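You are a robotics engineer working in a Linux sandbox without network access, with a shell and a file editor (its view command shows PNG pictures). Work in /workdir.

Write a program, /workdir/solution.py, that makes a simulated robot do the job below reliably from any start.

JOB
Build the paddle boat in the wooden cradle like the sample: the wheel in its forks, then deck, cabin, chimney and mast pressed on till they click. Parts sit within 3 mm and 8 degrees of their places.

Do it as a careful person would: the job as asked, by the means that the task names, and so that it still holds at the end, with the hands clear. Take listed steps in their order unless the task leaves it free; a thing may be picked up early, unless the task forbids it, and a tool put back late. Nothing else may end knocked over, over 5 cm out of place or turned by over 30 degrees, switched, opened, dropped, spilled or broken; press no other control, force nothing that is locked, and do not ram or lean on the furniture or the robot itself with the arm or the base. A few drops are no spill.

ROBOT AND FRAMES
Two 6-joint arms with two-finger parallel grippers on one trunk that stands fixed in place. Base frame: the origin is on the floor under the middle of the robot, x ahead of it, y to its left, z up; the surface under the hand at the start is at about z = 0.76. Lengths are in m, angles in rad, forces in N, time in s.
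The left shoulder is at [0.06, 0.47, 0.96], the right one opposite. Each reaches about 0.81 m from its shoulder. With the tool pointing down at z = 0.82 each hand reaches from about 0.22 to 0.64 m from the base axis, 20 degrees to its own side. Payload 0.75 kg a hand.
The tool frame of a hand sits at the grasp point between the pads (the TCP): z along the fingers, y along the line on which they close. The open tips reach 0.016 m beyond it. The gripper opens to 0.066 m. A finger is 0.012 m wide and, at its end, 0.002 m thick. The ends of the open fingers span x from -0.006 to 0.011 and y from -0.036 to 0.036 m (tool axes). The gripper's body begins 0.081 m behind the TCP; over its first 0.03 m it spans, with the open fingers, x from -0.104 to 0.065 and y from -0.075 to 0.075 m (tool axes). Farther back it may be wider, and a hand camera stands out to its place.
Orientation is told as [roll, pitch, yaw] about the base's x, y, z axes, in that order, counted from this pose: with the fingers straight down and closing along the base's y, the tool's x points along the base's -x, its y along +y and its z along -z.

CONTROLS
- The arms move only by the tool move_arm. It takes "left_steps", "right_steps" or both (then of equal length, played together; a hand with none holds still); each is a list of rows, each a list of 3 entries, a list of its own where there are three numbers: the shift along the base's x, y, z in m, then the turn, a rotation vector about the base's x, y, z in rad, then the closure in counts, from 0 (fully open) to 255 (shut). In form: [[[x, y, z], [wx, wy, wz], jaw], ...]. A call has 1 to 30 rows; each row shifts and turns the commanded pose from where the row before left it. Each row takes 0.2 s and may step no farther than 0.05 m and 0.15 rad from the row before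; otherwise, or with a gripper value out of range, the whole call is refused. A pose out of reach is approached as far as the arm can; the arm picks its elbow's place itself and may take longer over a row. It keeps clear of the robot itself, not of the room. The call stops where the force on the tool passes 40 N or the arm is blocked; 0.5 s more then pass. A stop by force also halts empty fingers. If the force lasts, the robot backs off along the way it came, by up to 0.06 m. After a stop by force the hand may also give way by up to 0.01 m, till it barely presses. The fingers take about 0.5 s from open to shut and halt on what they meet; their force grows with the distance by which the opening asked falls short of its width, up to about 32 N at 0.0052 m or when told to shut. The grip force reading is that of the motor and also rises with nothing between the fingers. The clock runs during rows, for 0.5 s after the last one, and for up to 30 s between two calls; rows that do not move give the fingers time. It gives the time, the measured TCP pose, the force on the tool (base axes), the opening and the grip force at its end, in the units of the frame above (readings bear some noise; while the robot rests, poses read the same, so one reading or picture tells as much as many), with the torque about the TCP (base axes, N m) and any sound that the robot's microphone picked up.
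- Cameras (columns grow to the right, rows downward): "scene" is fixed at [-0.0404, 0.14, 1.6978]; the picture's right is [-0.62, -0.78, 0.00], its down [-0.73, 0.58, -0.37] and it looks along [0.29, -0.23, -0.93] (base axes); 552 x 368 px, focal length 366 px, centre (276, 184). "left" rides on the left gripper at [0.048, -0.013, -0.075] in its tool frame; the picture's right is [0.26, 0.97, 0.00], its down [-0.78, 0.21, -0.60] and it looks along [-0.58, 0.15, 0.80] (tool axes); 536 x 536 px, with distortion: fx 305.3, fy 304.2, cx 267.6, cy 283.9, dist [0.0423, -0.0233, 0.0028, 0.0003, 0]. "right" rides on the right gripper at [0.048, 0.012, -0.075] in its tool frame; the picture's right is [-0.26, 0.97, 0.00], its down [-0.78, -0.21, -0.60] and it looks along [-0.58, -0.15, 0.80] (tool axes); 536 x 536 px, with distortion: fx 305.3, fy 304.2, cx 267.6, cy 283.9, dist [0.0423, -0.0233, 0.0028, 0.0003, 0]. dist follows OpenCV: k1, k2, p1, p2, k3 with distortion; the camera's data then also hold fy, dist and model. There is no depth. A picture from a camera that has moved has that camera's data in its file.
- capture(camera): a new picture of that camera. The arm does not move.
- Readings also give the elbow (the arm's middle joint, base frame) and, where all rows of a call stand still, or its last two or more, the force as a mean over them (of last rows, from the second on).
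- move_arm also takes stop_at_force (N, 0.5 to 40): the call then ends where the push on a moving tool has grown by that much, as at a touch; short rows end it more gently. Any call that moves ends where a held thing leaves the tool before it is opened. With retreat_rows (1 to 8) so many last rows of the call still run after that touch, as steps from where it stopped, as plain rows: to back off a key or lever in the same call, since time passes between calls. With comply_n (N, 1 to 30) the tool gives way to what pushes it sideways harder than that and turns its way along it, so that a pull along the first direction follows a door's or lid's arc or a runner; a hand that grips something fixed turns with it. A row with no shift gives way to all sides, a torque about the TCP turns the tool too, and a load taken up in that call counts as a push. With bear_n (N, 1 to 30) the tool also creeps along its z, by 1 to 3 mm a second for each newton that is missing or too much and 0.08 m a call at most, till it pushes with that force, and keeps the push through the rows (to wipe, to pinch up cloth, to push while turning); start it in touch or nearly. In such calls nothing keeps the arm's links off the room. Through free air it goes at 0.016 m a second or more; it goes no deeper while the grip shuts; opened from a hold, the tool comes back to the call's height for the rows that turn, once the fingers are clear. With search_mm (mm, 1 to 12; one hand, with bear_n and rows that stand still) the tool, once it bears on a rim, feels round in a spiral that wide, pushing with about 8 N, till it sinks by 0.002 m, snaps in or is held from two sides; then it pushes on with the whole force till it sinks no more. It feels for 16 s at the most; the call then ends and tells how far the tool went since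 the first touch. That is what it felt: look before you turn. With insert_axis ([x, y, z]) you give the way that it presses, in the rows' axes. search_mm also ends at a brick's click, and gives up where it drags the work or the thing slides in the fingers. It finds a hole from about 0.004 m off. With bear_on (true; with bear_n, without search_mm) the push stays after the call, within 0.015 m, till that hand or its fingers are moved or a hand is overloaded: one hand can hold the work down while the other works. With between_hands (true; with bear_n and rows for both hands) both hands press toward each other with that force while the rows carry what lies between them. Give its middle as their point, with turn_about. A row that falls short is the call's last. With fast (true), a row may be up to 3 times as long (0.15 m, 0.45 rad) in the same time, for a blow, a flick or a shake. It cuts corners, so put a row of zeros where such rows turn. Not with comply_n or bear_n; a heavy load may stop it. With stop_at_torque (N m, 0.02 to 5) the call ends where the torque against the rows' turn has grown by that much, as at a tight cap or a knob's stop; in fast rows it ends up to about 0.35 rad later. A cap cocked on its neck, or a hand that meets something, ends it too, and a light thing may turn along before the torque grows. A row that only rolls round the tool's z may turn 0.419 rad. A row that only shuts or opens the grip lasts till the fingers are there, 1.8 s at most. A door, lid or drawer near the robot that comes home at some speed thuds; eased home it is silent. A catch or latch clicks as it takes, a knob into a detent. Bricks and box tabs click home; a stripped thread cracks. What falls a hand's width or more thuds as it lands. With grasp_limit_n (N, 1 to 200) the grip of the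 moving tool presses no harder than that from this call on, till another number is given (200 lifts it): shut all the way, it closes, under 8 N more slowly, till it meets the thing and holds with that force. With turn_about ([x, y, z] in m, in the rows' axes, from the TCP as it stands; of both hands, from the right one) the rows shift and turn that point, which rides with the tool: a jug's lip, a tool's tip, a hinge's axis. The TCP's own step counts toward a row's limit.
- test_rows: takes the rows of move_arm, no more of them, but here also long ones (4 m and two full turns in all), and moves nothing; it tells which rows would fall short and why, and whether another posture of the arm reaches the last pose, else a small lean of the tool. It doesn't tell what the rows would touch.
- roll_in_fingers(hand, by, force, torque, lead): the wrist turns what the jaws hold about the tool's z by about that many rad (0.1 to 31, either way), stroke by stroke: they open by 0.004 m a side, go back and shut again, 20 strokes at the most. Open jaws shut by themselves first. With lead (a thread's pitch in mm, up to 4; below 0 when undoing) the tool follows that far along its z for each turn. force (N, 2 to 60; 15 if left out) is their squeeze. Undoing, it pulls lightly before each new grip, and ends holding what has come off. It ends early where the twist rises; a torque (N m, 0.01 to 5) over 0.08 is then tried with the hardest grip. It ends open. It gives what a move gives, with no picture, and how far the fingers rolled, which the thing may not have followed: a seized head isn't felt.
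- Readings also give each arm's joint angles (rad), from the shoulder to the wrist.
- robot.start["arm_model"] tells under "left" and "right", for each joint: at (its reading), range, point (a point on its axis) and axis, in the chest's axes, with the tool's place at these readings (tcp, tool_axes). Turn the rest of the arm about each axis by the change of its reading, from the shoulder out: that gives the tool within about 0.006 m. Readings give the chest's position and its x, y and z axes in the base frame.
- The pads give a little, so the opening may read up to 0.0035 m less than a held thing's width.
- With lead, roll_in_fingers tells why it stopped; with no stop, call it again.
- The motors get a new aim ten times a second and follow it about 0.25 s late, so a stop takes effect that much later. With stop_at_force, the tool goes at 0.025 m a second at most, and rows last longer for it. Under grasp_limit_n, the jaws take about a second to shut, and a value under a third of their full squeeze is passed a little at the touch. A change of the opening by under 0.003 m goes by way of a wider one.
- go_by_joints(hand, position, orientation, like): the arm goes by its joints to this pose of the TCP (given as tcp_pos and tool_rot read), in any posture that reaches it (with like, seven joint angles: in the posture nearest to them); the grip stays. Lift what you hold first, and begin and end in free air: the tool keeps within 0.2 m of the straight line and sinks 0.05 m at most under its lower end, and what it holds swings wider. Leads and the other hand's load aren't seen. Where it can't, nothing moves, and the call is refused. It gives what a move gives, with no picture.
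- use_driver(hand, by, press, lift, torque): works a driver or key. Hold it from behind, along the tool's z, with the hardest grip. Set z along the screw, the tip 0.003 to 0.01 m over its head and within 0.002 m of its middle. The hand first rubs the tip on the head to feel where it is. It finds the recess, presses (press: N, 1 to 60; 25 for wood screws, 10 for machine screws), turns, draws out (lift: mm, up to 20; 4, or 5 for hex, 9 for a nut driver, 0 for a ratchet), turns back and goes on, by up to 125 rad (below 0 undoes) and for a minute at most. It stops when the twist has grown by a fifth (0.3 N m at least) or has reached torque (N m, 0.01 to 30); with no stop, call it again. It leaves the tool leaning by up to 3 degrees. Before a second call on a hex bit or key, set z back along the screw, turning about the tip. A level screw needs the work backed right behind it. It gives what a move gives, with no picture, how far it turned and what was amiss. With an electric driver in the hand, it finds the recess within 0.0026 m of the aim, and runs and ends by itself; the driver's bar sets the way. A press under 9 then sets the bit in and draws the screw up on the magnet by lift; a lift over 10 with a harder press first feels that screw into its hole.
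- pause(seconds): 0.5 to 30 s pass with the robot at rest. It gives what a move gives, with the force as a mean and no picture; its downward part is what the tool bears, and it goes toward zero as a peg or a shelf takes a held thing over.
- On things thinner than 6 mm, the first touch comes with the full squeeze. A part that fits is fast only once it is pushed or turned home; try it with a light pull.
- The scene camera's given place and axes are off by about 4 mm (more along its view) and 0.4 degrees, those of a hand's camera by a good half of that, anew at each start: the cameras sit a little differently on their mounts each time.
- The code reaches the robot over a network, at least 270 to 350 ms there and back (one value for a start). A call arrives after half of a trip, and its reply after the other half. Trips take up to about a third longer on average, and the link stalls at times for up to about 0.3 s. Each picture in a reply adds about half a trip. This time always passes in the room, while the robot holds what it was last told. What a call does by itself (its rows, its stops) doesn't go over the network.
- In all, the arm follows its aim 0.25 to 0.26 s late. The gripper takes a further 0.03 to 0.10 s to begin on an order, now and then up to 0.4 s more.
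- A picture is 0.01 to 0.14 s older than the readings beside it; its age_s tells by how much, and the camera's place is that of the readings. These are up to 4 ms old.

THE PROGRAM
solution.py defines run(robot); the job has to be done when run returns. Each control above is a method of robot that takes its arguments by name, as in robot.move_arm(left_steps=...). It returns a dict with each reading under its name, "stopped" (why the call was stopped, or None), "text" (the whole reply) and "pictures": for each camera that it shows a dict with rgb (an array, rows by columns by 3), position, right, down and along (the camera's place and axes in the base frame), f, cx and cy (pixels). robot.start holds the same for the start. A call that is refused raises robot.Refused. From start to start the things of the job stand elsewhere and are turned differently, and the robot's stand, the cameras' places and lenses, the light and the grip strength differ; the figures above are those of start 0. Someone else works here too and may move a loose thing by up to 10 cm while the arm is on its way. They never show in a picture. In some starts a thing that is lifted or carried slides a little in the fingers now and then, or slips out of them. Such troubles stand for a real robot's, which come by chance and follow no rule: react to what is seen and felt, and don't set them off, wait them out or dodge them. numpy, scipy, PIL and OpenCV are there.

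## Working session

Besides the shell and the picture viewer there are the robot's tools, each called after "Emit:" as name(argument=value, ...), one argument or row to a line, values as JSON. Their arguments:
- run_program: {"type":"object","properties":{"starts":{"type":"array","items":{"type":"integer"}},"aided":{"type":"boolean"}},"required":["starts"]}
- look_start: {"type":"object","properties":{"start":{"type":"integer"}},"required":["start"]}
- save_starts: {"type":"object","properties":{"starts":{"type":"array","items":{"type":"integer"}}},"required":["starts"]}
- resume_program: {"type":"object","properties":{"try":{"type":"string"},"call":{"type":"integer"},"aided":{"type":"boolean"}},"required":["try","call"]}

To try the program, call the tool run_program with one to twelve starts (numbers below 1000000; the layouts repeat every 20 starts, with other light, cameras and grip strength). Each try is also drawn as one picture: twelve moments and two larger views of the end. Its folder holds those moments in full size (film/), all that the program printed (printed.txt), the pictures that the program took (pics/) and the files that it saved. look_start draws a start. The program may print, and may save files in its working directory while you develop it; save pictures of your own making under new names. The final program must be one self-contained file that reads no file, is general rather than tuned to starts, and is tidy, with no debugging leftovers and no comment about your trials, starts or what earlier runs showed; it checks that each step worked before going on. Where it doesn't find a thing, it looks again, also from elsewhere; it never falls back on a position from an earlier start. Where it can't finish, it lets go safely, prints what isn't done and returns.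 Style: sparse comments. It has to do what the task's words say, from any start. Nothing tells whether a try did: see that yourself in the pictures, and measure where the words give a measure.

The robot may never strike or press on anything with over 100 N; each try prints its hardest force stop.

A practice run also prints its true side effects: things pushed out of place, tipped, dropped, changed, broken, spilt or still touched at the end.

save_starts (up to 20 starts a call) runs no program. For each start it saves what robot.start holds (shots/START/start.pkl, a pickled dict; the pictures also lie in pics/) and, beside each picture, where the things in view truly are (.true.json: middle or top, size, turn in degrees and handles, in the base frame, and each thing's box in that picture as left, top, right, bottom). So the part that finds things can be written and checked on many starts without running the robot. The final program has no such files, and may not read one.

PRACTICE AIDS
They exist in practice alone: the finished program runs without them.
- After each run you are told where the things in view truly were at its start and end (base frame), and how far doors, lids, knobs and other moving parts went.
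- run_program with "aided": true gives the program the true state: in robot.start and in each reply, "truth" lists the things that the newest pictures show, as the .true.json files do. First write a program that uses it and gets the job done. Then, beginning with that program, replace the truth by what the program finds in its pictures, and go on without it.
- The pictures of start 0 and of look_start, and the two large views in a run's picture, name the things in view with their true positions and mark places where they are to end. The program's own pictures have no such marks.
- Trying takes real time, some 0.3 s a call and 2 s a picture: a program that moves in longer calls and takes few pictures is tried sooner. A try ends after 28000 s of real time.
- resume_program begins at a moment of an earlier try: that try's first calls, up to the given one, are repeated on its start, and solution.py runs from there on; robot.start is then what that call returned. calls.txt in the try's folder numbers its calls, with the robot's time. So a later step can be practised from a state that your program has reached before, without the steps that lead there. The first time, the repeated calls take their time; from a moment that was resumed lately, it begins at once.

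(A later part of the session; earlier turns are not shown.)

```bash
cd /workdir && grep -l "not all of them" runs/*/printed.txt; echo; for d in runs/05[389]_*; do if [ -f $d/dbg.txt ] && grep -q "heard.*pop" $d/dbg.txt; then echo "== $d: $(tail -1 $d/printed.txt)"; grep -nE "heard|fingertips on| sits " $d/dbg.txt | cut -c1-130; fi; done | head -150
```

```text
runs/044_start4156/printed.txt
runs/048_start5003/printed.txt
runs/048_start5008/printed.txt
runs/058_start6205/printed.txt
runs/060_start7008/printed.txt

== runs/058_start6200: calls 346 pictures 106 real 745 cpu 133
13:[87/32]   hull sits [-0.4 -0.3  0.2 -0.6 -0.1  0.2] 0.89 snaps 0 pops 0
19:[112/41]   wheel sits [ -1.4   0.1   1.3  -0.6  -0.7 -81.6] 0.81 snaps 0 pops 0
24:[136/49]   heard snap
27:[141/51]   deck sits [ 0.   0.  -0.1 -0.5  0.1  0. ] 0.92 snaps 1 pops 0
43:[187/63]   heard snap
46:[193/65]   cabin sits [-0.1  0.4  0.1  1.9  0.1  0.3] 0.86 snaps 2 pops 0
53:[217/74]   heard snap
56:[223/76]   chimney sits [ 0.2 -0.1  0.6  0.2 -0.2 66. ] 0.84 snaps 3 pops 0
69:[265/89]   heard snap
72:[271/91]   mast sits [ 0.  -0.1  0.1  0.  -0.1 14.5] 0.97 snaps 4 pops 0
76:[284/95]   heard pop
80:[292/99]   mast sits [-0.1  0.3  1.   0.5  0.  -1.1] 0.92 snaps 4 pops 1
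81:[296/100]   fingertips on mast [-0.6 -0.2  1.1] 2.5
83:[298/100]   heard snap
85:[305/101]   fingertips on mast [0.1 0.8 0.3] 3.0
90:[314/102]   fingertips on chimney [-0.8  0.5  0.6] 5.4
96:[325/103]   fingertips on cabin [0.7 1.7 1.7] 6.8
102:[335/104]   fingertips on deck [0.8 1.7 2.5] 4.5
== runs/058_start6201: calls 541 pictures 170 real 1136 cpu 200
26:[124/46]   hull sits [ 0.9  0.2 -0.  -0.4  0.2 -0.3] 0.92 snaps 0 pops 0
44:[171/62]   wheel sits [ -0.8   0.4   2.3  -0.7  -0.5 -63.5] 0.85 snaps 0 pops 0
53:[203/73]   deck sits [ 0.4  0.   2.3 -0.5 -0.3  0.1] 0.99 snaps 0 pops 0
54:[208/74]   fingertips on deck [ 0.9 -0.5  1.4] 3.3
56:[210/74]   heard snap
64:[242/84]   heard snap
67:[247/86]   cabin sits [ 0.2  0.5 -0.1  1.3 -0.3 -0.3] 0.86 snaps 2 pops 0
83:[288/101]   chimney sits [ -4.9  -0.5   3.2   2.7   3.8 121.5] 0.41 snaps 2 pops 0
100:[375/131]   hull sits [-0.2 -0.9  0.1 -0.9  0.2 -0.1] 0.83 snaps 2 pops 0
105:[389/137]   heard snap
106:[389/137]   fingertips on chimney [-0.5  0.4 -0. ] 0.1
122:[440/152]   heard snap
125:[446/154]   mast sits [-0.1 -0.2  0.5  0.1 -0.  34.7] 0.97 snaps 4 pops 0
128:[458/157]   heard pop
132:[466/161]   mast sits [-0.5 -0.3  0.7 -0.2  0.3  0.5] 0.97 snaps 4 pops 1
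133:[471/162]   heard snap
134:[471/162]   fingertips on mast [ 1.6 -1.4  0.7] 1.1
135:[478/163]   fingertips on mast [-1.2  1.7  0.4] 0.6
140:[489/164]   fingertips on chimney [ 0.2 -1.6  2.2] 3.5
146:[495/164]   heard pop
147:[499/165]   fingertips on cabin [ 1.4 -0.9  3.4] 4.2
153:[509/166]   fingertips on deck [ 0.8 -0.8  2.7] 5.6
159:[523/167]   fingertips on mast [ 0.1 -0.8  1.2] 0.7
164:[532/168]   fingertips on chimney [ 0.1 -0.4  2.3] 4.6
167:[535/168]   heard snap
== runs/058_start6202: calls 412 pictures 128 real 801 cpu 143
14:[81/31]   hull sits [ 0.6 -0.2  0.  -0.5  0.1 -0.1] 0.97 snaps 0 pops 0
20:[108/40]   wheel sits [   1.     0.8    0.5  125.8 -127.9    0.9] 0.78 snaps 0 pops 0
30:[145/51]   heard snap
33:[150/53]   deck sits [ 0.2 -0.1  0.1  0.1  0.1  0.1] 0.94 snaps 1 pops 0
40:[177/60]   heard snap
43:[182/62]   cabin sits [ 0.4  0.2  0.3  1.   0.  -0.1] 0.84 snaps 2 pops 0
51:[210/71]   heard snap
54:[216/73]   chimney sits [ 0.1 -0.3  0.2 -0.7  0.4 42.6] 0.84 snaps 3 pops 0
84:[293/96]   heard snap
87:[299/98]   mast sits [-0.  -0.  -0.1  0.   0.1 -8.1] 0.97 snaps 4 pops 0
98:[328/109]   heard pop
100:[330/110]   heard snap
102:[335/112]   mast sits [ -0.   -0.1   0.1  -0.1  -0.1 -24.1] 0.8 snaps 5 pops 1
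116:[360/122]   mast sits [ 0.  -0.   0.5  0.1  0.  -2. ] 0.97 snaps 5 pops 1
117:[371/123]   fingertips on mast [-0.1 -0.6  1.4] 1.8
122:[380/124]   fingertips on chimney [ 0.8 -0.9  1.8] 2.4
128:[390/125]   fingertips on cabin [ 0.5 -0.4  3.3] 4.4
134:[401/126]   fingertips on deck [ 1.2 -1.1  3.5] 4.6
== runs/058_start6203: calls 373 pictures 109 real 791 cpu 139
12:[106/37]   hull sits [ 0.3  0.7  0.1 -0.3  0.1 -0. ] 0.93 snaps 0 pops 0
18:[133/46]   wheel sits [-1.3  0.4 -0.4 -0.5 -0.1  0. ] 0.72 snaps 0 pops 0
26:[160/54]   heard snap
29:[165/56]   deck sits [-0.  -0.   0.1  0.1 -0.  -0. ] 0.89 snaps 1 pops 0
36:[191/63]   heard snap
39:[196/65]   cabin sits [-0.1  0.2  0.1  0.5  0.3 -0.2] 0.91 snaps 2 pops 0
51:[241/78]   heard snap
54:[247/80]   chimney sits [ -0.    0.    0.3   0.3  -0.2 155.6] 0.85 snaps 3 pops 0
67:[291/93]   heard snap
70:[297/95]   mast sits [ -0.2  -0.2   2.1  -0.4   0.2 -11.3] 0.92 snaps 4 pops 0
73:[311/98]   heard pop
77:[319/102]   mast sits [-0.   0.   0.9  0.2  0.3 -0.3] 0.97 snaps 4 pops 1
78:[325/103]   fingertips on mast [0.3 0.8 2.6] 4.2
80:[327/103]   heard snap
82:[335/104]   fingertips on mast [-0.1 -0.2  1.2] 2.9
86:[339/104]   heard pop
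88:[345/105]   fingertips on chimney [0.9 0.6 1.8] 4.5
94:[355/106]   fingertips on cabin [ 1.  -1.1  3.9] 5.4
100:[366/107]   heard snap
101:[366/107]   fingertips on deck [ 0.8 -0.   1.8] 5.7
== runs/058_start6204: calls 430 pictures 129 real 883 cpu 145
8:[88/33]   hull sits [ 0.5  0.   0.1 -0.7  0.1 -0. ] 0.97 snaps 0 pops 0
14:[114/42]   wheel sits [  -1.     0.9    0.5  124.1 -129.1    0.2] 0.81 snaps 0 pops 0
23:[167/56]   heard snap
26:[172/58]   deck sits [-0.   0.1 -0.  -0.6 -0.1  0. ] 0.97 snaps 1 pops 0
33:[198/66]   heard snap
36:[203/68]   cabin sits [ 0.1  0.2 -0.   0.9 -0.2 -0. ] 0.88 snaps 2 pops 0
46:[231/79]   heard snap
49:[238/81]   chimney sits [ 0.5 -0.1 -0.1 -0.5 -0.3 58.8] 0.98 snaps 3 pops 0
86:[342/112]   heard snap
89:[349/114]   mast sits [-0.1  0.3 -0.1  0.4  0.2 12.4] 0.92 snaps 4 pops 0
94:[365/119]   heard pop
97:[371/122]   mast sits [ 0.3 -0.2  0.1 -0.1 -0.1 -0.4] 0.98 snaps 4 pops 1
98:[376/123]   heard snap
99:[376/123]   fingertips on mast [0.1 0.6 0.1] 4.0
100:[389/124]   fingertips on mast [0.1 0.6 1.5] 2.7
105:[398/125]   fingertips on chimney [ 0.8 -0.   0.9] 4.5
111:[408/126]   fingertips on cabin [-0.4  0.4  1.5] 4.9
117:[419/127]   fingertips on deck [ 0.4 -1.   1.9] 2.5
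== runs/058_start6205: calls 458 pictures 121 real 865 cpu 141
9:[87/31]   hull sits [ 0.8 -0.2  0.1 -0.8  0.2 -0. ] 0.92 snaps 0 pops 0
15:[111/40]   wheel sits [   0.6    0.4    0.9  131.9 -121.8    0.7] 0.8 snaps 0 pops 0
25:[151/54]   deck sits [-0.9  0.7  1.7 -0.6  0.2  0.2] 0.91 snaps 0 pops 0
26:[155/55]   fingertips on deck [0.6 0.7 1. ] 3.2
27:[156/55]   heard snap
36:[183/63]   heard snap
39:[188/65]   cabin sits [-0.1  0.2  0.2  1.5  0.2  0.1] 0.84 snaps 2 pops 0
49:[215/74]   heard snap
52:[221/76]   chimney sits [ 0.3 -0.1  0.5  0.1 -0.5 64. ] 0.88 snaps 3 pops 0
71:[275/93]   heard snap
74:[281/95]   mast sits [ 0.  -0.   0.   0.1 -0.1 13.2] 0.95 snaps 4 pops 0
78:[296/99]   heard pop
80:[298/100]   heard pop
83:[304/103]   mast sits [-0.   0.2  0.1  0.6 -0.1  2.8] 0.92 snaps 4 pops 2
84:[308/104]   fingertips on mast [-0.8 -0.4 -0. ] 3.1
88:[312/104]   heard pop
90:[318/105]   fingertips on chimney [-0.7 -0.1  0.2] 5.1
96:[329/106]   fingertips on cabin [ 0.2 -2.3  2. ] 3.3
102:[339/107]   heard snap
103:[339/107]   fingertips on deck [1.4 1.5 2. ] 5.7
104:[346/108]   fingertips on mast [0.4 1.3 0.5] 3.8
109:[351/108]   heard pop
110:[356/109]   fingertips on chimney [-0.  -0.9  0.3] 3.3
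116:[366/110]   fingertips on cabin [0.1 0.1 2.4] 5.1
122:[376/111]   heard snap
123:[376/111]   fingertips on deck [0.9 1.5 2.1] 5.8
124:[381/112]   fingertips on mast [-0.3  0.   0.7] 3.6
128:[385/112]   heard pop
130:[390/113]   fingertips on chimney [ 0.7 -0.8  1.2] 3.5
136:[400/114]   fingertips on cabin [-0.3  0.1  1.9] 5.5
142:[411/115]   heard snap
143:[411/115]   fingertips on deck [0.7 1.4 1.9] 6.1
144:[417/116]   fingertips on mast [-0.1  0.3  1.3] 2.8
149:[427/117]   fingertips on chimney [-0.5 -0.3  0.5] 2.4
155:[437/118]   fingertips on cabin [ 0.5 -0.1  2.1] 6.7
161:[447/119]   fingertips on deck [0.5 1.2 2. ] 4.5
== runs/058_start6206: calls 405 pictures 127 real 828 cpu 146
11:[93/33]   hull sits [-0.6 -1.   0.1 -0.8  0.2  0.1] 0.9 snaps 0 pops 0
17:[121/42]   wheel sits [ 0.2 -0.  -2.  -0.7  0.3  0. ] 0.83 snaps 0 pops 0
23:[144/50]   heard snap
26:[149/52]   deck sits [-0.  -0.   0.  -0.1 -0.  -0. ] 0.94 snaps 1 pops 0
35:[186/61]   heard snap
38:[191/63]   cabin sits [  -0.3    0.4   -0.2   -1.1    1.2 -179.6] 0.84 snaps 2 pops 0
45:[216/72]   heard snap
48:[222/74]   chimney sits [  0.1   0.    0.1  -0.5   0.8 108. ] 0.89 snaps 3 pops 0
```

Emit:
run_program(
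  starts=[7010,7011,7012,7013,7014,7015,7016,7017,7018,7019],
  aided=false,
)

```text
start 7010: the program ran to its end; ended at 842 s after 340 calls; force stops 0; side effects: none; picture: runs/061_start7010/film.png
truly, at the start (base frame, m): red hull middle [0.347, 0.352, 0.774], turned -133.0 degrees; green paddle wheel middle [0.375, 0.205, 0.779], turned -100.0 degrees; yellow deck middle [0.355, -0.089, 0.766], turned 0.0 degrees; blue cabin middle [0.277, -0.023, 0.778], turned 84.0 degrees; orange chimney middle [0.312, 0.053, 0.782], turned 77.0 degrees; purple mast middle [0.44, 0.128, 0.765], turned -45.0 degrees; kitchen scale tare button middle [0.519, -0.205, 0.779], slid to -0.0 (shut 0.0, open 0.002); glued sample boat middle [0.502, 0.126, 0.817], turned -90.0 degrees; kitchen scale middle [0.605, -0.15, 0.769], turned -90.0 degrees; marker pen middle [0.555, 0.15, 0.769], turned -78.0 degrees; sealer timer middle [0.727, -0.066, 0.79], turned to -51.4 degrees (shut -120.0, open 120.0)
truly, at the end (base frame, m): red hull middle [0.374, 0.064, 0.784], turned -90.0 degrees; green paddle wheel middle [0.374, 0.127, 0.791], turned -90.0 degrees; yellow deck middle [0.374, 0.064, 0.798], turned -90.0 degrees; blue cabin middle [0.374, 0.053, 0.816], turned 90.0 degrees; orange chimney middle [0.374, 0.089, 0.82], turned 15.0 degrees; purple mast middle [0.375, 0.026, 0.831], turned 89.0 degrees; kitchen scale tare button middle [0.519, -0.205, 0.779], slid to -0.0 (shut 0.0, open 0.002); glued sample boat middle [0.502, 0.126, 0.817], turned -90.0 degrees; marker pen middle [0.555, 0.15, 0.769], turned -78.0 degrees
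truly, parts that move: kitchen scale tare button slides from 0 (shut) to 2 (open) mm: -0 at the start, -0 to -0 on the way, -0 at the end; sealer timer turns from -120 (shut) to 120 (open) degrees: -51.4 at the start, -51.4 to -51.4 on the way, -51.4 at the end; sealer arm turns from -20 (shut) to 0 (open) degrees: -20 at the start, -20 to -20 on the way, -20 at the end
The boat is built.

start 7011: the program ran to its end; ended at 823 s after 316 calls; force stops 0; side effects: none; picture: runs/061_start7011/film.png
truly, at the start (base frame, m): red hull middle [0.497, 0.341, 0.774], turned -173.0 degrees; green paddle wheel middle [0.407, 0.257, 0.779], turned -95.0 degrees; yellow deck middle [0.302, -0.108, 0.766], turned -92.0 degrees; blue cabin middle [0.535, 0.038, 0.778], turned -61.0 degrees; orange chimney middle [0.306, 0.057, 0.782], turned -28.0 degrees; purple mast middle [0.316, 0.142, 0.768], turned -69.0 degrees; glued sample boat middle [0.502, 0.176, 0.817], turned -90.0 degrees; kitchen scale tare button middle [0.519, -0.155, 0.779], slid to -0.0 (shut 0.0, open 0.002); marker pen middle [0.555, 0.2, 0.769], turned -78.0 degrees; olive towel middle [0.695, 0.299, 0.781]; kitchen scale middle [0.605, -0.1, 0.769], turned -90.0 degrees
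truly, at the end (base frame, m): red hull middle [0.374, 0.114, 0.784], turned -90.0 degrees; green paddle wheel middle [0.375, 0.177, 0.791], turned -89.0 degrees; yellow deck middle [0.374, 0.114, 0.798], turned -90.0 degrees; blue cabin middle [0.374, 0.103, 0.816], turned -90.0 degrees; orange chimney middle [0.374, 0.139, 0.82], turned -35.0 degrees; purple mast middle [0.375, 0.075, 0.831], turned 89.0 degrees; glued sample boat middle [0.505, 0.176, 0.817], turned -90.0 degrees; marker pen middle [0.555, 0.2, 0.769], turned -78.0 degrees; kitchen scale tare button middle [0.519, -0.155, 0.779], slid to -0.0 (shut 0.0, open 0.002)
truly, parts that move: kitchen scale tare button slides from 0 (shut) to 2 (open) mm: -0 at the start, -0 to -0 on the way, -0 at the end; sealer timer turns from -120 (shut) to 120 (open) degrees: -51.4 at the start, -51.4 to -51.4 on the way, -51.4 at the end; tool cupboard door turns from 0 (shut) to 108 (open) degrees: 0 at the start, 0 to 0 on the way, 0 at the end; top stock drawer slides from 0 (shut) to 475 (open) mm: 0 at the start, 0 to 0 on the way, 0 at the end; sealer arm turns from -20 (shut) to 0 (open) degrees: -20 at the start, -20 to -20 on the way, -20 at the end
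The boat is built.

start 7012: the program ran to its end; ended at 671 s after 270 calls; force stops 0; side effects: none; picture: runs/061_start7012/film.png
truly, at the start (base frame, m): red hull middle [0.366, 0.369, 0.774], turned 59.0 degrees; green paddle wheel middle [0.418, 0.155, 0.779], turned -100.0 degrees; yellow deck middle [0.323, -0.216, 0.766], turned -95.0 degrees; blue cabin middle [0.419, -0.281, 0.778], turned -9.0 degrees; orange chimney middle [0.401, -0.119, 0.782], turned 38.0 degrees; purple mast middle [0.283, -0.044, 0.764], turned -166.0 degrees; glued sample boat middle [0.502, 0.076, 0.817], turned -90.0 degrees; marker pen middle [0.555, 0.1, 0.769], turned -78.0 degrees; olive towel middle [0.695, 0.199, 0.781]; kitchen scale tare button middle [0.519, -0.255, 0.779], slid to -0.0 (shut 0.0, open 0.002)
truly, at the end (base frame, m): red hull middle [0.375, 0.013, 0.784], turned -90.0 degrees; green paddle wheel middle [0.376, 0.077, 0.791], turned -90.0 degrees; yellow deck middle [0.375, 0.013, 0.798], turned -90.0 degrees; blue cabin middle [0.375, 0.003, 0.816], turned 89.0 degrees; orange chimney middle [0.375, 0.039, 0.82], turned 39.0 degrees; purple mast middle [0.375, -0.025, 0.831], turned 90.0 degrees; kitchen scale tare button middle [0.519, -0.255, 0.779], slid to -0.0 (shut 0.0, open 0.002); kitchen scale middle [0.605, -0.2, 0.769], turned -90.0 degrees; glued sample boat middle [0.502, 0.076, 0.817], turned -90.0 degrees
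truly, parts that move: kitchen scale tare button slides from 0 (shut) to 2 (open) mm: -0 at the start, -0 to -0 on the way, -0 at the end; sealer timer turns from -120 (shut) to 120 (open) degrees: -51.4 at the start, -51.4 to -51.4 on the way, -51.4 at the end; sealer arm turns from -20 (shut) to 0 (open) degrees: -20 at the start, -20 to -20 on the way, -20 at the end
The boat is built.

start 7013: the program ran to its end; ended at 619 s after 265 calls; force stops 0; side effects: none; picture: runs/061_start7013/film.png
truly, at the start (base frame, m): red hull middle [0.338, 0.244, 0.774], turned -85.0 degrees; green paddle wheel middle [0.43, 0.16, 0.779], turned -90.0 degrees; yellow deck middle [0.305, -0.195, 0.766], turned -83.0 degrees; blue cabin middle [0.475, -0.062, 0.778], turned 124.0 degrees; orange chimney middle [0.287, -0.022, 0.782], turned -126.0 degrees; purple mast middle [0.413, -0.182, 0.764], turned -33.0 degrees; kitchen scale tare button middle [0.519, -0.255, 0.779], slid to -0.0 (shut 0.0, open 0.002); glued sample boat middle [0.502, 0.076, 0.817], turned -90.0 degrees; kitchen scale middle [0.605, -0.2, 0.769], turned -90.0 degrees; marker pen middle [0.555, 0.1, 0.769], turned -78.0 degrees
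truly, at the end (base frame, m): red hull middle [0.376, 0.015, 0.784], turned -90.0 degrees; green paddle wheel middle [0.377, 0.078, 0.791], turned -90.0 degrees; yellow deck middle [0.376, 0.015, 0.798], turned -90.0 degrees; blue cabin middle [0.375, 0.005, 0.816], turned 88.0 degrees; orange chimney middle [0.376, 0.041, 0.82], turned -169.0 degrees; purple mast middle [0.375, -0.023, 0.831], turned 89.0 degrees; kitchen scale tare button middle [0.519, -0.255, 0.779], slid to -0.0 (shut 0.0, open 0.002); glued sample boat middle [0.502, 0.076, 0.817], turned -90.0 degrees; kitchen scale middle [0.605, -0.2, 0.769], turned -90.0 degrees
truly, parts that move: kitchen scale tare button slides from 0 (shut) to 2 (open) mm: -0 at the start, -0 to -0 on the way, -0 at the end; sealer timer turns from -120 (shut) to 120 (open) degrees: -51.4 at the start, -51.4 to -51.4 on the way, -51.4 at the end; top stock drawer slides from 0 (shut) to 475 (open) mm: 0 at the start, 0 to 0 on the way, 0 at the end; tool cupboard door turns from 0 (shut) to 108 (open) degrees: 0 at the start, 0 to 0 on the way, 0 at the end; sealer arm turns from -20 (shut) to 0 (open) degrees: -20 at the start, -20 to -20 on the way, -20 at the end
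The boat is built.

start 7014: the program ran to its end; ended at 830 s after 324 calls; force stops 0; side effects: none; picture: runs/061_start7014/film.png
truly, at the start (base frame, m): red hull middle [0.401, 0.403, 0.774], turned -90.0 degrees; green paddle wheel middle [0.48, 0.31, 0.779], turned -90.0 degrees; yellow deck middle [0.36, -0.044, 0.766], turned -101.0 degrees; blue cabin middle [0.356, 0.154, 0.778], turned 154.0 degrees; orange chimney middle [0.505, 0.099, 0.782], turned 58.0 degrees; purple mast middle [0.373, 0.059, 0.772], turned 99.0 degrees; kitchen scale tare button middle [0.569, -0.105, 0.779], slid to -0.0 (shut 0.0, open 0.002); glued sample boat middle [0.552, 0.226, 0.817], turned -90.0 degrees; kitchen scale middle [0.655, -0.05, 0.769], turned -90.0 degrees; marker pen middle [0.605, 0.25, 0.769], turned -78.0 degrees
truly, at the end (base frame, m): red hull middle [0.424, 0.165, 0.784], turned -90.0 degrees; green paddle wheel middle [0.424, 0.228, 0.791], turned -90.0 degrees; yellow deck middle [0.424, 0.165, 0.798], turned -90.0 degrees; blue cabin middle [0.424, 0.154, 0.816], turned 90.0 degrees; orange chimney middle [0.424, 0.19, 0.82], turned 2.0 degrees; purple mast middle [0.424, 0.126, 0.831], turned 90.0 degrees; glued sample boat middle [0.552, 0.226, 0.817], turned -90.0 degrees; marker pen middle [0.605, 0.25, 0.769], turned -78.0 degrees
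truly, parts that move: kitchen scale tare button slides from 0 (shut) to 2 (open) mm: -0 at the start, -0 to -0 on the way, -0 at the end; sealer timer turns from -120 (shut) to 120 (open) degrees: -51.4 at the start, -51.4 to -51.4 on the way, -51.4 at the end; tool cupboard door turns from 0 (shut) to 108 (open) degrees: 0 at the start, 0 to 0 on the way, 0 at the end; sealer arm turns from -20 (shut) to 0 (open) degrees: -20 at the start, -20 to -20 on the way, -20 at the end
The boat is built.

start 7015: the program ran to its end; ended at 689 s after 274 calls; force stops 0; side effects: none; picture: runs/061_start7015/film.png
truly, at the start (base frame, m): red hull middle [0.296, 0.309, 0.774], turned -42.0 degrees; green paddle wheel middle [0.361, 0.159, 0.779], turned -89.0 degrees; yellow deck middle [0.265, -0.215, 0.766], turned -84.0 degrees; blue cabin middle [0.346, -0.129, 0.778], turned 84.0 degrees; orange chimney middle [0.39, 0.045, 0.782], turned 16.0 degrees; purple mast middle [0.275, -0.031, 0.768], turned -27.0 degrees; kitchen scale tare button middle [0.469, -0.255, 0.779], slid to -0.0 (shut 0.0, open 0.002); glued sample boat middle [0.452, 0.076, 0.817], turned -90.0 degrees; kitchen scale middle [0.555, -0.2, 0.769], turned -90.0 degrees; marker pen middle [0.505, 0.1, 0.769], turned -78.0 degrees; sealer timer middle [0.677, -0.117, 0.79], turned to -51.4 degrees (shut -120.0, open 120.0)
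truly, at the end (base frame, m): red hull middle [0.325, 0.015, 0.784], turned -91.0 degrees; green paddle wheel middle [0.324, 0.078, 0.791], turned -91.0 degrees; yellow deck middle [0.325, 0.015, 0.798], turned -90.0 degrees; blue cabin middle [0.324, 0.004, 0.816], turned 89.0 degrees; orange chimney middle [0.325, 0.04, 0.82], turned -51.0 degrees; purple mast middle [0.324, -0.024, 0.831], turned 90.0 degrees; kitchen scale tare button middle [0.469, -0.255, 0.779], slid to -0.0 (shut 0.0, open 0.002); kitchen scale middle [0.555, -0.2, 0.769], turned -90.0 degrees; glued sample boat middle [0.452, 0.076, 0.817], turned -90.0 degrees; marker pen middle [0.505, 0.1, 0.769], turned -78.0 degrees
truly, parts that move: kitchen scale tare button slides from 0 (shut) to 2 (open) mm: -0 at the start, -0 to -0 on the way, -0 at the end; sealer timer turns from -120 (shut) to 120 (open) degrees: -51.4 at the start, -51.4 to -51.4 on the way, -51.4 at the end; sealer arm turns from -20 (shut) to 0 (open) degrees: -20 at the start, -20 to -20 on the way, -20 at the end
The boat is built.

start 7016: the program ran to its end; ended at 1257 s after 415 calls; force stops 0; side effects: none; picture: runs/061_start7016/film.png
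truly, at the start (base frame, m): red hull middle [0.387, 0.371, 0.774], turned 32.0 degrees; green paddle wheel middle [0.418, 0.249, 0.779], turned -86.0 degrees; yellow deck middle [0.302, -0.086, 0.766], turned -95.0 degrees; blue cabin middle [0.425, -0.044, 0.778], turned -145.0 degrees; orange chimney middle [0.447, 0.139, 0.782], turned -109.0 degrees; purple mast middle [0.441, -0.187, 0.764], turned 174.0 degrees; kitchen scale tare button middle [0.519, -0.155, 0.779], slid to -0.0 (shut 0.0, open 0.002); glued sample boat middle [0.502, 0.176, 0.817], turned -90.0 degrees; kitchen scale middle [0.605, -0.1, 0.769], turned -90.0 degrees; marker pen middle [0.555, 0.2, 0.769], turned -78.0 degrees; olive towel middle [0.695, 0.299, 0.781]; sealer timer middle [0.727, -0.017, 0.79], turned to -51.4 degrees (shut -120.0, open 120.0)
truly, at the end (base frame, m): red hull middle [0.387, 0.371, 0.774], turned 32.0 degrees; green paddle wheel middle [0.418, 0.249, 0.779], turned -86.0 degrees; yellow deck middle [0.302, -0.086, 0.766], turned -95.0 degrees; blue cabin middle [0.425, -0.044, 0.778], turned -145.0 degrees; orange chimney middle [0.447, 0.139, 0.782], turned -109.0 degrees; purple mast middle [0.441, -0.187, 0.764], turned 174.0 degrees; glued sample boat middle [0.502, 0.176, 0.817], turned -90.0 degrees; kitchen scale tare button middle [0.519, -0.155, 0.779], slid to -0.0 (shut 0.0, open 0.002); marker pen middle [0.555, 0.2, 0.769], turned -78.0 degrees
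truly, parts that move: kitchen scale tare button slides from 0 (shut) to 2 (open) mm: -0 at the start, -0 to -0 on the way, -0 at the end; sealer timer turns from -120 (shut) to 120 (open) degrees: -51.4 at the start, -51.4 to -51.4 on the way, -51.4 at the end; sealer arm turns from -20 (shut) to 0 (open) degrees: -20 at the start, -20 to -20 on the way, -20 at the end
the cradle cannot be measured
the cradle cannot be measured
the cradle cannot be measured
the cradle cannot be measured
the cradle cannot be measured
the cradle cannot be measured
the cradle cannot be measured
the cradle cannot be measured
the cradle cannot be measured
the cradle cannot be measured
the cradle cannot be measured
the cradle cannot be measured
the cradle cannot be measured
the cradle cannot be measured
the cradle cannot be measured
the cradle cannot be measured
the cradle cannot be measured
the cradle cannot be measured
the cradle cannot be measured
the cradle cannot be measured
the cradle cannot be measured
Not fitted: hull, wheel, deck, cabin, chimney, mast

start 7017: the program ran to its end; ended at 842 s after 342 calls; force stops 0; side effects: none; picture: runs/061_start7017/film.png
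truly, at the start (base frame, m): red hull middle [0.445, 0.337, 0.774], turned -69.0 degrees; green paddle wheel middle [0.454, 0.194, 0.779], turned -92.0 degrees; yellow deck middle [0.375, -0.151, 0.766], turned 97.0 degrees; blue cabin middle [0.498, -0.127, 0.778], turned -54.0 degrees; orange chimney middle [0.431, 0.107, 0.792], turned 50.0 degrees; purple mast middle [0.381, -0.034, 0.772], turned 80.0 degrees; glued sample boat middle [0.552, 0.126, 0.817], turned -90.0 degrees; marker pen middle [0.605, 0.15, 0.769], turned -78.0 degrees; olive towel middle [0.745, 0.249, 0.781]; kitchen scale tare button middle [0.569, -0.205, 0.779], slid to -0.0 (shut 0.0, open 0.002)
truly, at the end (base frame, m): red hull middle [0.424, 0.065, 0.784], turned -90.0 degrees; green paddle wheel middle [0.425, 0.128, 0.791], turned -90.0 degrees; yellow deck middle [0.424, 0.065, 0.798], turned -90.0 degrees; blue cabin middle [0.424, 0.055, 0.816], turned -90.0 degrees; orange chimney middle [0.424, 0.091, 0.82], turned -12.0 degrees; purple mast middle [0.424, 0.027, 0.831], turned 91.0 degrees; kitchen scale tare button middle [0.569, -0.205, 0.779], slid to -0.0 (shut 0.0, open 0.002); glued sample boat middle [0.552, 0.126, 0.817], turned -90.0 degrees
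truly, parts that move: kitchen scale tare button slides from 0 (shut) to 2 (open) mm: -0 at the start, -0 to -0 on the way, -0 at the end; sealer timer turns from -120 (shut) to 120 (open) degrees: -51.4 at the start, -51.4 to -51.4 on the way, -51.4 at the end; sealer arm turns from -20 (shut) to 0 (open) degrees: -20 at the start, -20 to -20 on the way, -20 at the end
The boat is built.

start 7018: the program ran to its end; ended at 705 s after 285 calls; force stops 0; side effects: none; picture: runs/061_start7018/film.png
truly, at the start (base frame, m): red hull middle [0.383, 0.373, 0.774], turned 148.0 degrees; green paddle wheel middle [0.339, 0.203, 0.779], turned -97.0 degrees; yellow deck middle [0.274, -0.166, 0.766], turned -109.0 degrees; blue cabin middle [0.395, -0.108, 0.778], turned -170.0 degrees; orange chimney middle [0.447, -0.024, 0.782], turned -105.0 degrees; purple mast middle [0.337, 0.016, 0.774], turned 68.0 degrees; kitchen scale tare button middle [0.469, -0.205, 0.779], slid to -0.0 (shut 0.0, open 0.002); glued sample boat middle [0.452, 0.126, 0.817], turned -90.0 degrees; kitchen scale middle [0.555, -0.15, 0.769], turned -90.0 degrees; marker pen middle [0.505, 0.15, 0.769], turned -78.0 degrees; sealer timer middle [0.677, -0.067, 0.79], turned to -51.4 degrees (shut -120.0, open 120.0); olive towel middle [0.645, 0.249, 0.781]
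truly, at the end (base frame, m): red hull middle [0.325, 0.063, 0.784], turned -90.0 degrees; green paddle wheel middle [0.326, 0.126, 0.791], turned -90.0 degrees; yellow deck middle [0.325, 0.063, 0.798], turned -89.0 degrees; blue cabin middle [0.325, 0.053, 0.816], turned -89.0 degrees; orange chimney middle [0.324, 0.089, 0.82], turned -145.0 degrees; purple mast middle [0.325, 0.025, 0.831], turned 90.0 degrees; kitchen scale tare button middle [0.469, -0.205, 0.779], slid to -0.0 (shut 0.0, open 0.002); glued sample boat middle [0.452, 0.126, 0.817], turned -90.0 degrees; marker pen middle [0.505, 0.15, 0.769], turned -78.0 degrees; kitchen scale middle [0.555, -0.15, 0.769], turned -90.0 degrees; olive towel middle [0.645, 0.249, 0.781]
truly, parts that move: kitchen scale tare button slides from 0 (shut) to 2 (open) mm: -0 at the start, -0 to -0 on the way, -0 at the end; sealer timer turns from -120 (shut) to 120 (open) degrees: -51.4 at the start, -51.4 to -51.4 on the way, -51.4 at the end; second stock drawer slides from 0 (shut) to 475 (open) mm: 0 at the start, 0 to 0 on the way, 0 at the end; sealer arm turns from -20 (shut) to 0 (open) degrees: -20 at the start, -20 to -20 on the way, -20 at the end
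The boat is built.

start 7019: the program ran to its end; ended at 831 s after 322 calls; force stops 0; side effects: none; picture: runs/061_start7019/film.png
truly, at the start (base frame, m): red hull middle [0.359, 0.337, 0.774], turned 94.0 degrees; green paddle wheel middle [0.443, 0.249, 0.779], turned -88.0 degrees; yellow deck middle [0.354, -0.098, 0.766], turned -101.0 degrees; blue cabin middle [0.501, -0.029, 0.778], turned 60.0 degrees; orange chimney middle [0.428, -0.069, 0.782], turned -148.0 degrees; purple mast middle [0.433, 0.097, 0.774], turned -67.0 degrees; glued sample boat middle [0.552, 0.176, 0.817], turned -90.0 degrees; kitchen scale tare button middle [0.569, -0.155, 0.779], slid to -0.0 (shut 0.0, open 0.002); marker pen middle [0.605, 0.2, 0.769], turned -78.0 degrees; kitchen scale middle [0.655, -0.1, 0.769], turned -90.0 degrees
truly, at the end (base frame, m): red hull middle [0.426, 0.114, 0.784], turned -90.0 degrees; green paddle wheel middle [0.426, 0.177, 0.791], turned -90.0 degrees; yellow deck middle [0.426, 0.114, 0.798], turned -90.0 degrees; blue cabin middle [0.426, 0.103, 0.816], turned 90.0 degrees; orange chimney middle [0.426, 0.139, 0.82], turned -173.0 degrees; purple mast middle [0.426, 0.075, 0.831], turned 89.0 degrees; glued sample boat middle [0.552, 0.176, 0.817], turned -90.0 degrees; kitchen scale tare button middle [0.569, -0.155, 0.779], slid to -0.0 (shut 0.0, open 0.002); marker pen middle [0.605, 0.2, 0.769], turned -78.0 degrees
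truly, parts that move: kitchen scale tare button slides from 0 (shut) to 2 (open) mm: -0 at the start, -0 to -0 on the way, -0 at the end; sealer timer turns from -120 (shut) to 120 (open) degrees: -51.4 at the start, -51.4 to -51.4 on the way, -51.4 at the end; tool cupboard door turns from 0 (shut) to 108 (open) degrees: 0 at the start, 0 to 0 on the way, 0 at the end; sealer arm turns from -20 (shut) to 0 (open) degrees: -20 at the start, -20 to -20 on the way, -20 at the end
the hull is not where it was
the mast has shifted in the fingers
The boat is built.
```

View /workdir/runs/061_start7016/film.png

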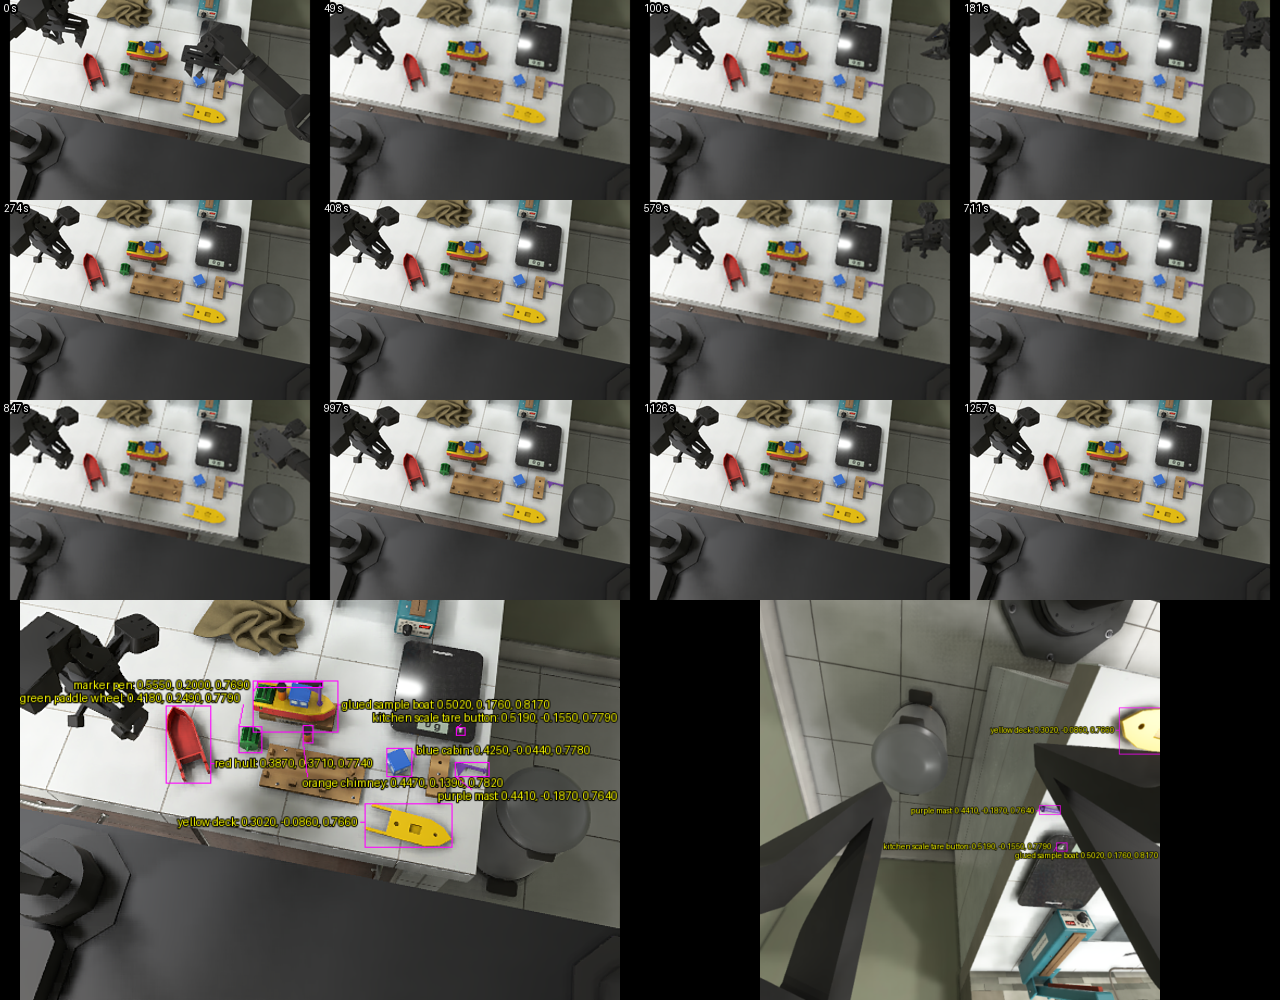

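```bash
cd /workdir && ls runs/061_start7016/pics | grep png | head -30 | tr '\n' ' '; ls runs/061_start7016/pics | grep -c png; mkdir -p keep/r7016 && cp runs/061_start7016/pics/0[0-4]* keep/r7016/; cat src/e_world.py | sed -n 1,330p
```

```text
000_left.png 000_right.png 000_scene.png 004_scene.png 007_left.png 009_left.png 013_right.png 016_right.png 018_scene.png 021_left.png 023_left.png 027_right.png 030_right.png 033_scene.png 036_left.png 038_left.png 042_right.png 045_right.png 048_right.png 051_right.png 053_right.png 056_right.png 058_right.png 061_scene.png 064_left.png 066_left.png 070_right.png 072_right.png 075_scene.png 078_left.png 198


# ---------------------------------------------------------------- what is where

WORK_AREA = np.array([[170.0, -470], [700, 600]])
OFFSETS = np.diag((np.array([2.0, 1.0, 1.0, 3.5, 2.0, 3.0]) * DEG) ** -2)
# How a part may have slipped in the fingers: down and aside in mm, and turned in degrees.
SLIPS = [(5, 0, 0), (0, 0, 9), (0, 0, -9), (11, 0, 0), (-6, 0, 0), (0, 4, 0), (0, -4, 0), (6, 0, 9), (6, 0, -9),
         (0, 0, 20), (0, 0, -20)]
# How the mast may have rolled about its axis, in degrees.
ROLLS = [0, 180] + [s * a for a in (13, 27, 43, 62, 83, 105, 130, 155) for s in (1, -1)]
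# How the boat may ride on the cradle's posts: its roll and pitch in degrees.
LISTS = [(0, 0), (7, 0), (-7, 0), (0, 7), (0, -7), (16, 0), (-16, 0)]
SEATED = firmness((0.8, 0.8, 0.3), (0.4, 0.3, 0.6))
FITTED = firmness(1.2, (1.2, 1.2, 4))
CELL = 4.0
BERTH = Shape([box(-92, 92, -40, 40, 0, 60, WOOD)], step=8)
CAMERA_NOISE = np.linalg.inv(firmness(0.25, 0.08))


def sliding_way(hand):
    """The way in which a part slides out between the fingers, in the hand's axes."""
    return unit(hand[2, :3] * (-1, 0, -1))


def depth_kept(view, hand):
    """A firmness along the line of sight, where one picture tells little about a thin part."""
    ray = np.r_[unit(apply(inv(hand), view.pose[:3, 3])), 0, 0, 0]
    return np.outer(ray, ray) / 0.5 ** 2


class Stay:
    """A spell in which a thing keeps still, with what the hands' cameras saw of it."""

    def __init__(self, T, firm):
        self.pose, self.anchor, self.firm, self.sights = T, T, firm, []


class World:
    def __init__(self, link, arms):
        self.link, self.arms = link, arms
        self.parts = make_parts()
        self.hull, self.wheel, self.deck, self.cabin, self.chimney, self.mast = self.parts
        self.cradle = Thing("cradle", cradle_shape(), [WOOD], spins=2)
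        self.rack = Thing("rack", rack_shape(), [WOOD], spins=2)
        self.sample = Thing("sample", sample_shape(self.parts), [p.colours[0] for p in self.parts])
        self.things = [self.sample, self.cradle, self.rack] + self.parts
        self.boat, self.stays = None, []
        self.feet, self.table, self.uncluttered = np.zeros((0, 2)), None, None

    @property
    def adrift(self):
        """Whether the boat is out of its place; it is then one loose part."""
        return self.boat is not None and not self.boat.in_place

    def placed(self, but=()):
        things = [t for t in self.things if not t.in_place] + [self.boat] if self.adrift else self.things
        return [t for t in things if t.pose is not None and t not in but]

    def home(self, part):
        return (self.cradle if part.name == "hull" else self.boat or self.cradle).pose @ part.home

    # -------- calibration

    def begin_stay(self, thing, T, firm=firmness(30, 20)):
        """Notes that the thing now keeps still at about T; if it lies flat, its height and tilt are known."""
        for R, level in itertools.product(thing.rests, (TABLE, TABLE + PLATE)):
            flat = thing.resting(turn_onto(T[:3, :3] @ R[2], UP) @ T[:3, :3], *thing.middle(T)[:2], level)
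            off = gap(flat, T)
            if np.abs(R[2]).max() > 0.9999 and abs(off[2]) < 2 and norm(off[3:]) < 3 * DEG:
                T, firm = flat, firmness((30, 30, 0.6), (0.3, 0.3, 20))
                break
        thing.pose, thing.stay = T, Stay(T, firm)
        self.stays.append(thing.stay)

    def note(self, thing, view, fit):
        axes = both_ways(view.pose)
        seen = inv(view.pose) @ fit.pose
        spread = np.linalg.inv(0.4 * axes.T @ fit.info @ axes + firmness(50, 30))
        noise = lever(seen[:3, 3]) @ CAMERA_NOISE @ lever(seen[:3, 3]).T
        if thing.round:
            spread[3:, 3:] += np.outer(seen[:3, 2], seen[:3, 2])
        thing.stay.sights.append((view.arm, view.q, seen, np.linalg.inv(spread + noise)))

    def adjust(self, rounds=3):
        """Finds the joints' offsets and the things' poses that agree best with all that was seen."""
        stays = [s for s in self.stays if s.sights]
        for turn in range(rounds):
            n = 24 + 6 * len(stays)
            H, g = np.zeros((n, n)), np.zeros(n)

            def add(index, J, weight, r):
                H[np.ix_(index, index)] += J.T @ weight @ J
                g[index] += J.T @ weight @ r

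            for k, arm in enumerate(self.arms):
                J = arm.jacobian(arm.at, arm.tcp[:3, 3])[:3] / 10
                add(12 * k + np.arange(6), np.eye(6), OFFSETS + J.T @ J, arm.offsets)
                add(12 * k + np.arange(6, 12), np.eye(6), firmness(0.7, 0.15), gap(inv(TIPS) @ arm.tool, np.eye(4)))
            for k, stay in enumerate(stays):
                own = 24 + 6 * k + np.arange(6)
                add(own, np.eye(6), stay.firm, gap(stay.pose, stay.anchor))
                for arm, q, seen, weight in stay.sights:
                    hand = arm.hand(q)
                    T, axes = hand @ arm.mount @ seen, both_ways(hand @ arm.mount)
                    r, weight = gap(T, stay.pose), axes @ weight @ axes.T
                    J = np.c_[arm.jacobian(q, T[:3, 3]), lever(T[:3, 3] - hand[:3, 3]) @ both_ways(hand), -np.eye(6)]
                    doubt = 1 + (r @ weight @ r / 25 if turn >= rounds - 3 else 0)
                    add(np.r_[12 * self.arms.index(arm) + np.arange(12), own], J, weight / doubt, r)
            d = -np.linalg.solve(H, g)
            for k, arm in enumerate(self.arms):
                arm.offsets = arm.offsets + d[12 * k:12 * k + 6]
                arm.tool = arm.tool @ nudged(np.eye(4), d[12 * k + 6:12 * k + 12])
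            for k, stay in enumerate(stays):
                stay.pose = nudged(stay.pose, d[24 + 6 * k:30 + 6 * k])
        for thing in self.things + [self.boat]:
            if thing and thing.stay:
                thing.pose = thing.stay.pose
        self.move_with_boat()

    def calibrate(self, arm, views):
        """Finds the cradle in each view, however far the arm is from its readings, and then the arm's offsets."""
        cradle, pairs = self.cradle, []
        for view in views:
            starts = [cradle.pose] + [T for _, T in self.candidates(view, cradle, cradle.middle(), 80)[:1]]
            starts = [T @ S for T in starts for S in cradle.twins]
            fits = [Fit([view], cradle.shape, T, firmness(20, 4), (30, 22, 15, 10, 7, 5, 3, 2)) for T in starts]
            ends = [[f for f in fits if (f.pose[:3, 0] @ cradle.pose[:3, 0] > 0) == same] for same in (True, False)]
            pairs.append([max(end, key=lambda f: f.share + f.inner) for end in ends])
        pairs = [(view, pair) for view, pair in zip(views, pairs) if max(f.share for f in pair) > 0.5]
        if len(pairs) < 3:
            return False
        k = 0
        if cradle.stay is None:
            k = int(sum(b.share + b.inner - a.share - a.inner for _, (a, b) in pairs) > 0)
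            self.begin_stay(cradle, cradle.pose @ cradle.twins[k])
        before = list(cradle.stay.sights)
        for view, pair in pairs:
            self.note(cradle, view, pair[k])
        self.adjust(6)
        cradle.stay.sights = before
        good = [self.refit(cradle, arm.place_view(view), adjust=False) is not None for view in views]
        self.adjust()
        return sum(good) >= 3

    # -------- seeing

    def in_front(self, thing):
        """The shapes that may hide a thing, with their poses."""
        own = [p for p in self.parts if thing is self.boat and p.in_place and p is not self.wheel]
        others = [(t.shape, t.pose) for t in self.placed(own + [thing]) if t.stay or t.in_place or t is self.sample]
        return others + [(a.held.shape, a.hand() @ a.grip) for a in self.arms if a.held not in (None, thing)]

    def hidden(self, view, thing):
        """The pixels that tell nothing about a thing: fingers, arms, and other things of its colours."""
        own = sum(view.likeness(c) for c in thing.colours) > 0.5
        dark = (view.likeness(BLACK) > 0.5) & (view.blind == 0)
        if BLACK in thing.colours:
            r = 15 * view.f[0] / max(view.pose[2, 3] - TABLE - 38, 60)
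            dark = grown(grown(~dark, r) == 0, r + 2) > 0
        out = (view.blind > 0) | dark
        for other in self.placed([thing]):
            labels = view.paint(other.shape.solids, other.pose)
            margin = (4 if other.stay else 8) * view.pixels_per_mm(other.middle())
            out |= grown(np.isin(labels, np.add(thing.colours, 1)), min(margin, 25)) > 0
            if other is self.sample or other.in_place:
                out |= (labels > 0) & ~own
        return out

    def candidates(self, view, thing, near=None, within=60.0):
        """Scored poses for the thing in one view, best first."""
        hidden, out = self.hidden(view, thing), []
        for spot, seed in blobs(view, thing, hidden, TABLE + 10):
            for level, under in self.levels(thing):
                point = view.on_level([view.pixels(spot)], level + 10)[0]
                if not ((point[:2] > WORK_AREA[0]) & (point[:2] < WORK_AREA[1])).all():
                    continue
                if under and (np.abs(apply(inv(under.pose), point) - under.shape.middle)
                              > under.shape.high - under.shape.middle + 14)[:2].any():
                    continue
                if near is None or norm(point[:2] - near[:2]) < within:
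                    out += guesses(view, thing, point, seed, hidden, level, 2 if near is None else None)
        return sorted(out, key=lambda t: -t[0])

    def levels(self, thing):
        """The heights on which a thing may lie, each with what it would lie on."""
        out = [(TABLE, None)]
        if thing.grips and self.cradle.pose is not None:
            out.append((TABLE + PLATE, self.cradle))
            if self.boat and not self.adrift:
                out.append((TABLE + PLATE + (DECK_TOP if self.deck.in_place else RIM), self.boat))
        return out

    def likely_poses(self, thing, views):
        """Rough poses for the thing, the one that most views agree on first."""
        least = 0.25 if thing.grips else 0.4
        groups = [[(s, T, thing.middle(T)) for s, T in self.candidates(view, thing) if s > least] for view in views]

        def support(candidate):
            return candidate[0] + sum(max([s for s, _, p in group if norm(p - candidate[2]) < 22], default=0)
                                      for group in groups)

        out = []
        for _, T, p in sorted(sum(groups, []), key=support, reverse=True):
            if all(norm(p - thing.middle(S)) > 45 for S in out):
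                out.append(T)
        return out

    def locate_roughly(self, thing, views):
        thing.pose, thing.stay = next(iter(self.likely_poses(thing, views)), None), None

    def scene(self):
        """A picture from the fixed camera, which is placed by the cradle once that is known."""
        for arm in self.arms:
            self.park(arm)
        return self.place_scene(View(self.link.picture("scene")))

    def place_scene(self, view):
        cradle = self.cradle
        if cradle.stay:
            for _, T in self.candidates(view, cradle, cradle.middle(), 70)[:1]:
                start = shift(*(cradle.middle(T) - cradle.middle())) @ cradle.pose
                fit = Fit([view], cradle.shape, start, firmness((8, 8, 2), (0.1, 0.1, 0.5)), (4, 3, 2))
                if fit.share > 0.5:
                    view.pose = cradle.pose @ inv(fit.pose) @ view.pose
        return view

    def agreement(self, view, thing, T):
        """How well the thing at T covers its colour in the view, and the share of it that is in sight."""
        if apply(inv(view.pose), thing.middle(T))[2] < 30 or not view.within(view.pixels(thing.middle(T)), -60):
            return 0.0, 0.0
        hidden, own = self.hidden(view, thing), view.paint(thing.shape.solids, T) > 0
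        seed = sum((spot for _, spot in blobs(view, thing, hidden, thing.middle(T)[2]) if spot[own].any()), own)
        return Patch(view, thing, thing.middle(T), hidden, seed).overlap(T)

    def identify(self, thing, views, within=60.0):
        """Finds how the thing lies from close views of where it is thought to be."""
        near = thing.middle()
        starts = [thing.pose] + [T for view in views for _, T in self.candidates(view, thing, near, within)[:7]]
        if thing is self.mast and thing.pose[2, 2] > 0.9:
            starts += [thing.pose @ pose(rot_z(a * DEG)) for a in range(30, 360, 30)]
        others, best, tried = self.in_front(thing), None, []
        for T in starts:
            if any(self.alike(thing, T, S, 3, 10) for S in tried):
                continue
            tried.append(T)
            fit = Fit(views, thing.shape, T, firmness(5, 12 if thing is self.mast else 5), (10, 7, 5, 3, 2), others)
            if fit.count < 20 or fit.share < 0.35:
                continue
            each = [Fit([view], thing.shape, fit.pose, firmness(1, 0.7), (4, 3, 2), others) for view in views]
            share = sum(f.count for f in each) / max(sum(f.expected for f in each), 1)
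            cover = [self.agreement(view, thing, f.pose) for view, f in zip(views, each)]
            overlap = sum(a * b for a, b in cover) / max(sum(b for _, b in cover), 0.3)
            usual = thing is not self.mast and abs(fit.pose[2, 2] - thing.rests[0][2, 2]) < 0.2
            score = share + overlap + 0.4 * np.mean([f.inner for f in each]) + 0.12 * usual
            dbg2("    guess", np.round(thing.middle(fit.pose)), np.round(fit.pose[2, :3], 2), fit.share, share, overlap, [round(f.inner, 2) for f in each], score)
            if share > 0.55 and overlap > 0.5 and (best is None or score > best[0]):
                best = score, fit.pose
        if best is None:
            return False
        self.begin_stay(thing, best[1])
        for view in views:
            self.refit(thing, view, adjust=False)
        self.adjust()
        return bool(thing.stay.sights)

    @staticmethod
    def alike(thing, A, B, mm, degrees):
        if thing.round:
            ends = angle_between(A[:3, 2], B[:3, 2])
            turn = min(ends, np.pi - ends) if thing.name == "wheel" else ends
        else:
            turn = min(norm(gap(A @ S, B)[3:]) for S in thing.twins)
        return norm(thing.middle(A) - thing.middle(B)) < mm and turn < degrees * DEG

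    def refit(self, thing, view, adjust=True, reaches=(6, 4, 3, 2)):
        """Measures a still thing anew. Gives its pose as it is for the hand just now, or None if it is not there."""
        fit = Fit([view], thing.shape, thing.pose, firmness(3, 3), reaches, self.in_front(thing))
        if fit.count < 14 or fit.share < 0.55:
            return None
        self.note(thing, view, fit)
        if not adjust:
            return fit.pose
        back = inv(view.pose)
        self.adjust(2)
        view.arm.place_view(view)
        info = 0.4 * fit.info
        off = gap(view.pose @ back @ fit.pose, thing.pose)
        return nudged(thing.pose, np.linalg.solve(info + firmness(0.4, 0.3), info @ off))

    def trued(self, view):
        """The view, placed so that it shows the cradle just where that is known to be."""
        T = self.refit(self.cradle, view.arm.place_view(view))
        if T is not None:
            view.pose = self.cradle.pose @ inv(T) @ view.pose
        return view

    def base(self, view):
        """The pose of the boat, or of the empty cradle, as the view shows it; None if too little of it is seen."""
        T = self.refit(self.cradle, view)
        return self.refit(self.boat, view) if self.boat and self.boat.in_place else T

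    def grow_boat(self, T):
        """Makes one thing of the parts that are fitted; it is at about T."""
        firm = [p for p in self.parts if p.in_place and p is not self.wheel]
        self.boat = Thing("hull", joined([(p.shape, p.home) for p in firm]), [p.colours[0] for p in firm],
                          home=np.eye(4), grips=boat_grips())
        self.boat.in_place = True
        self.settle_boat(T)

    def settle_boat(self, T=None):
        """Notes that the boat was touched and now keeps still."""
        self.boat.pose = self.boat.pose if T is None else T
        self.boat.stay = Stay(self.boat.pose, SEATED)
        self.stays.append(self.boat.stay)
        self.move_with_boat()

    def move_with_boat(self):
        for part in self.parts:
            if part.in_place and not self.adrift:
                part.pose, part.stay = self.boat.pose @ part.home, None

    def shed(self):
        """Takes it that the part fitted last has come off the boat, which is out of its place."""
        last = [part for part in self.parts if part.in_place][-1]
        last.in_place, last.clicked, last.pose, self.boat = False, False, None, None
        if last is not self.hull:
            self.grow_boat(self.cradle.pose)
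            self.boat.in_place, self.boat.pose, self.boat.stay = False, None, None
```

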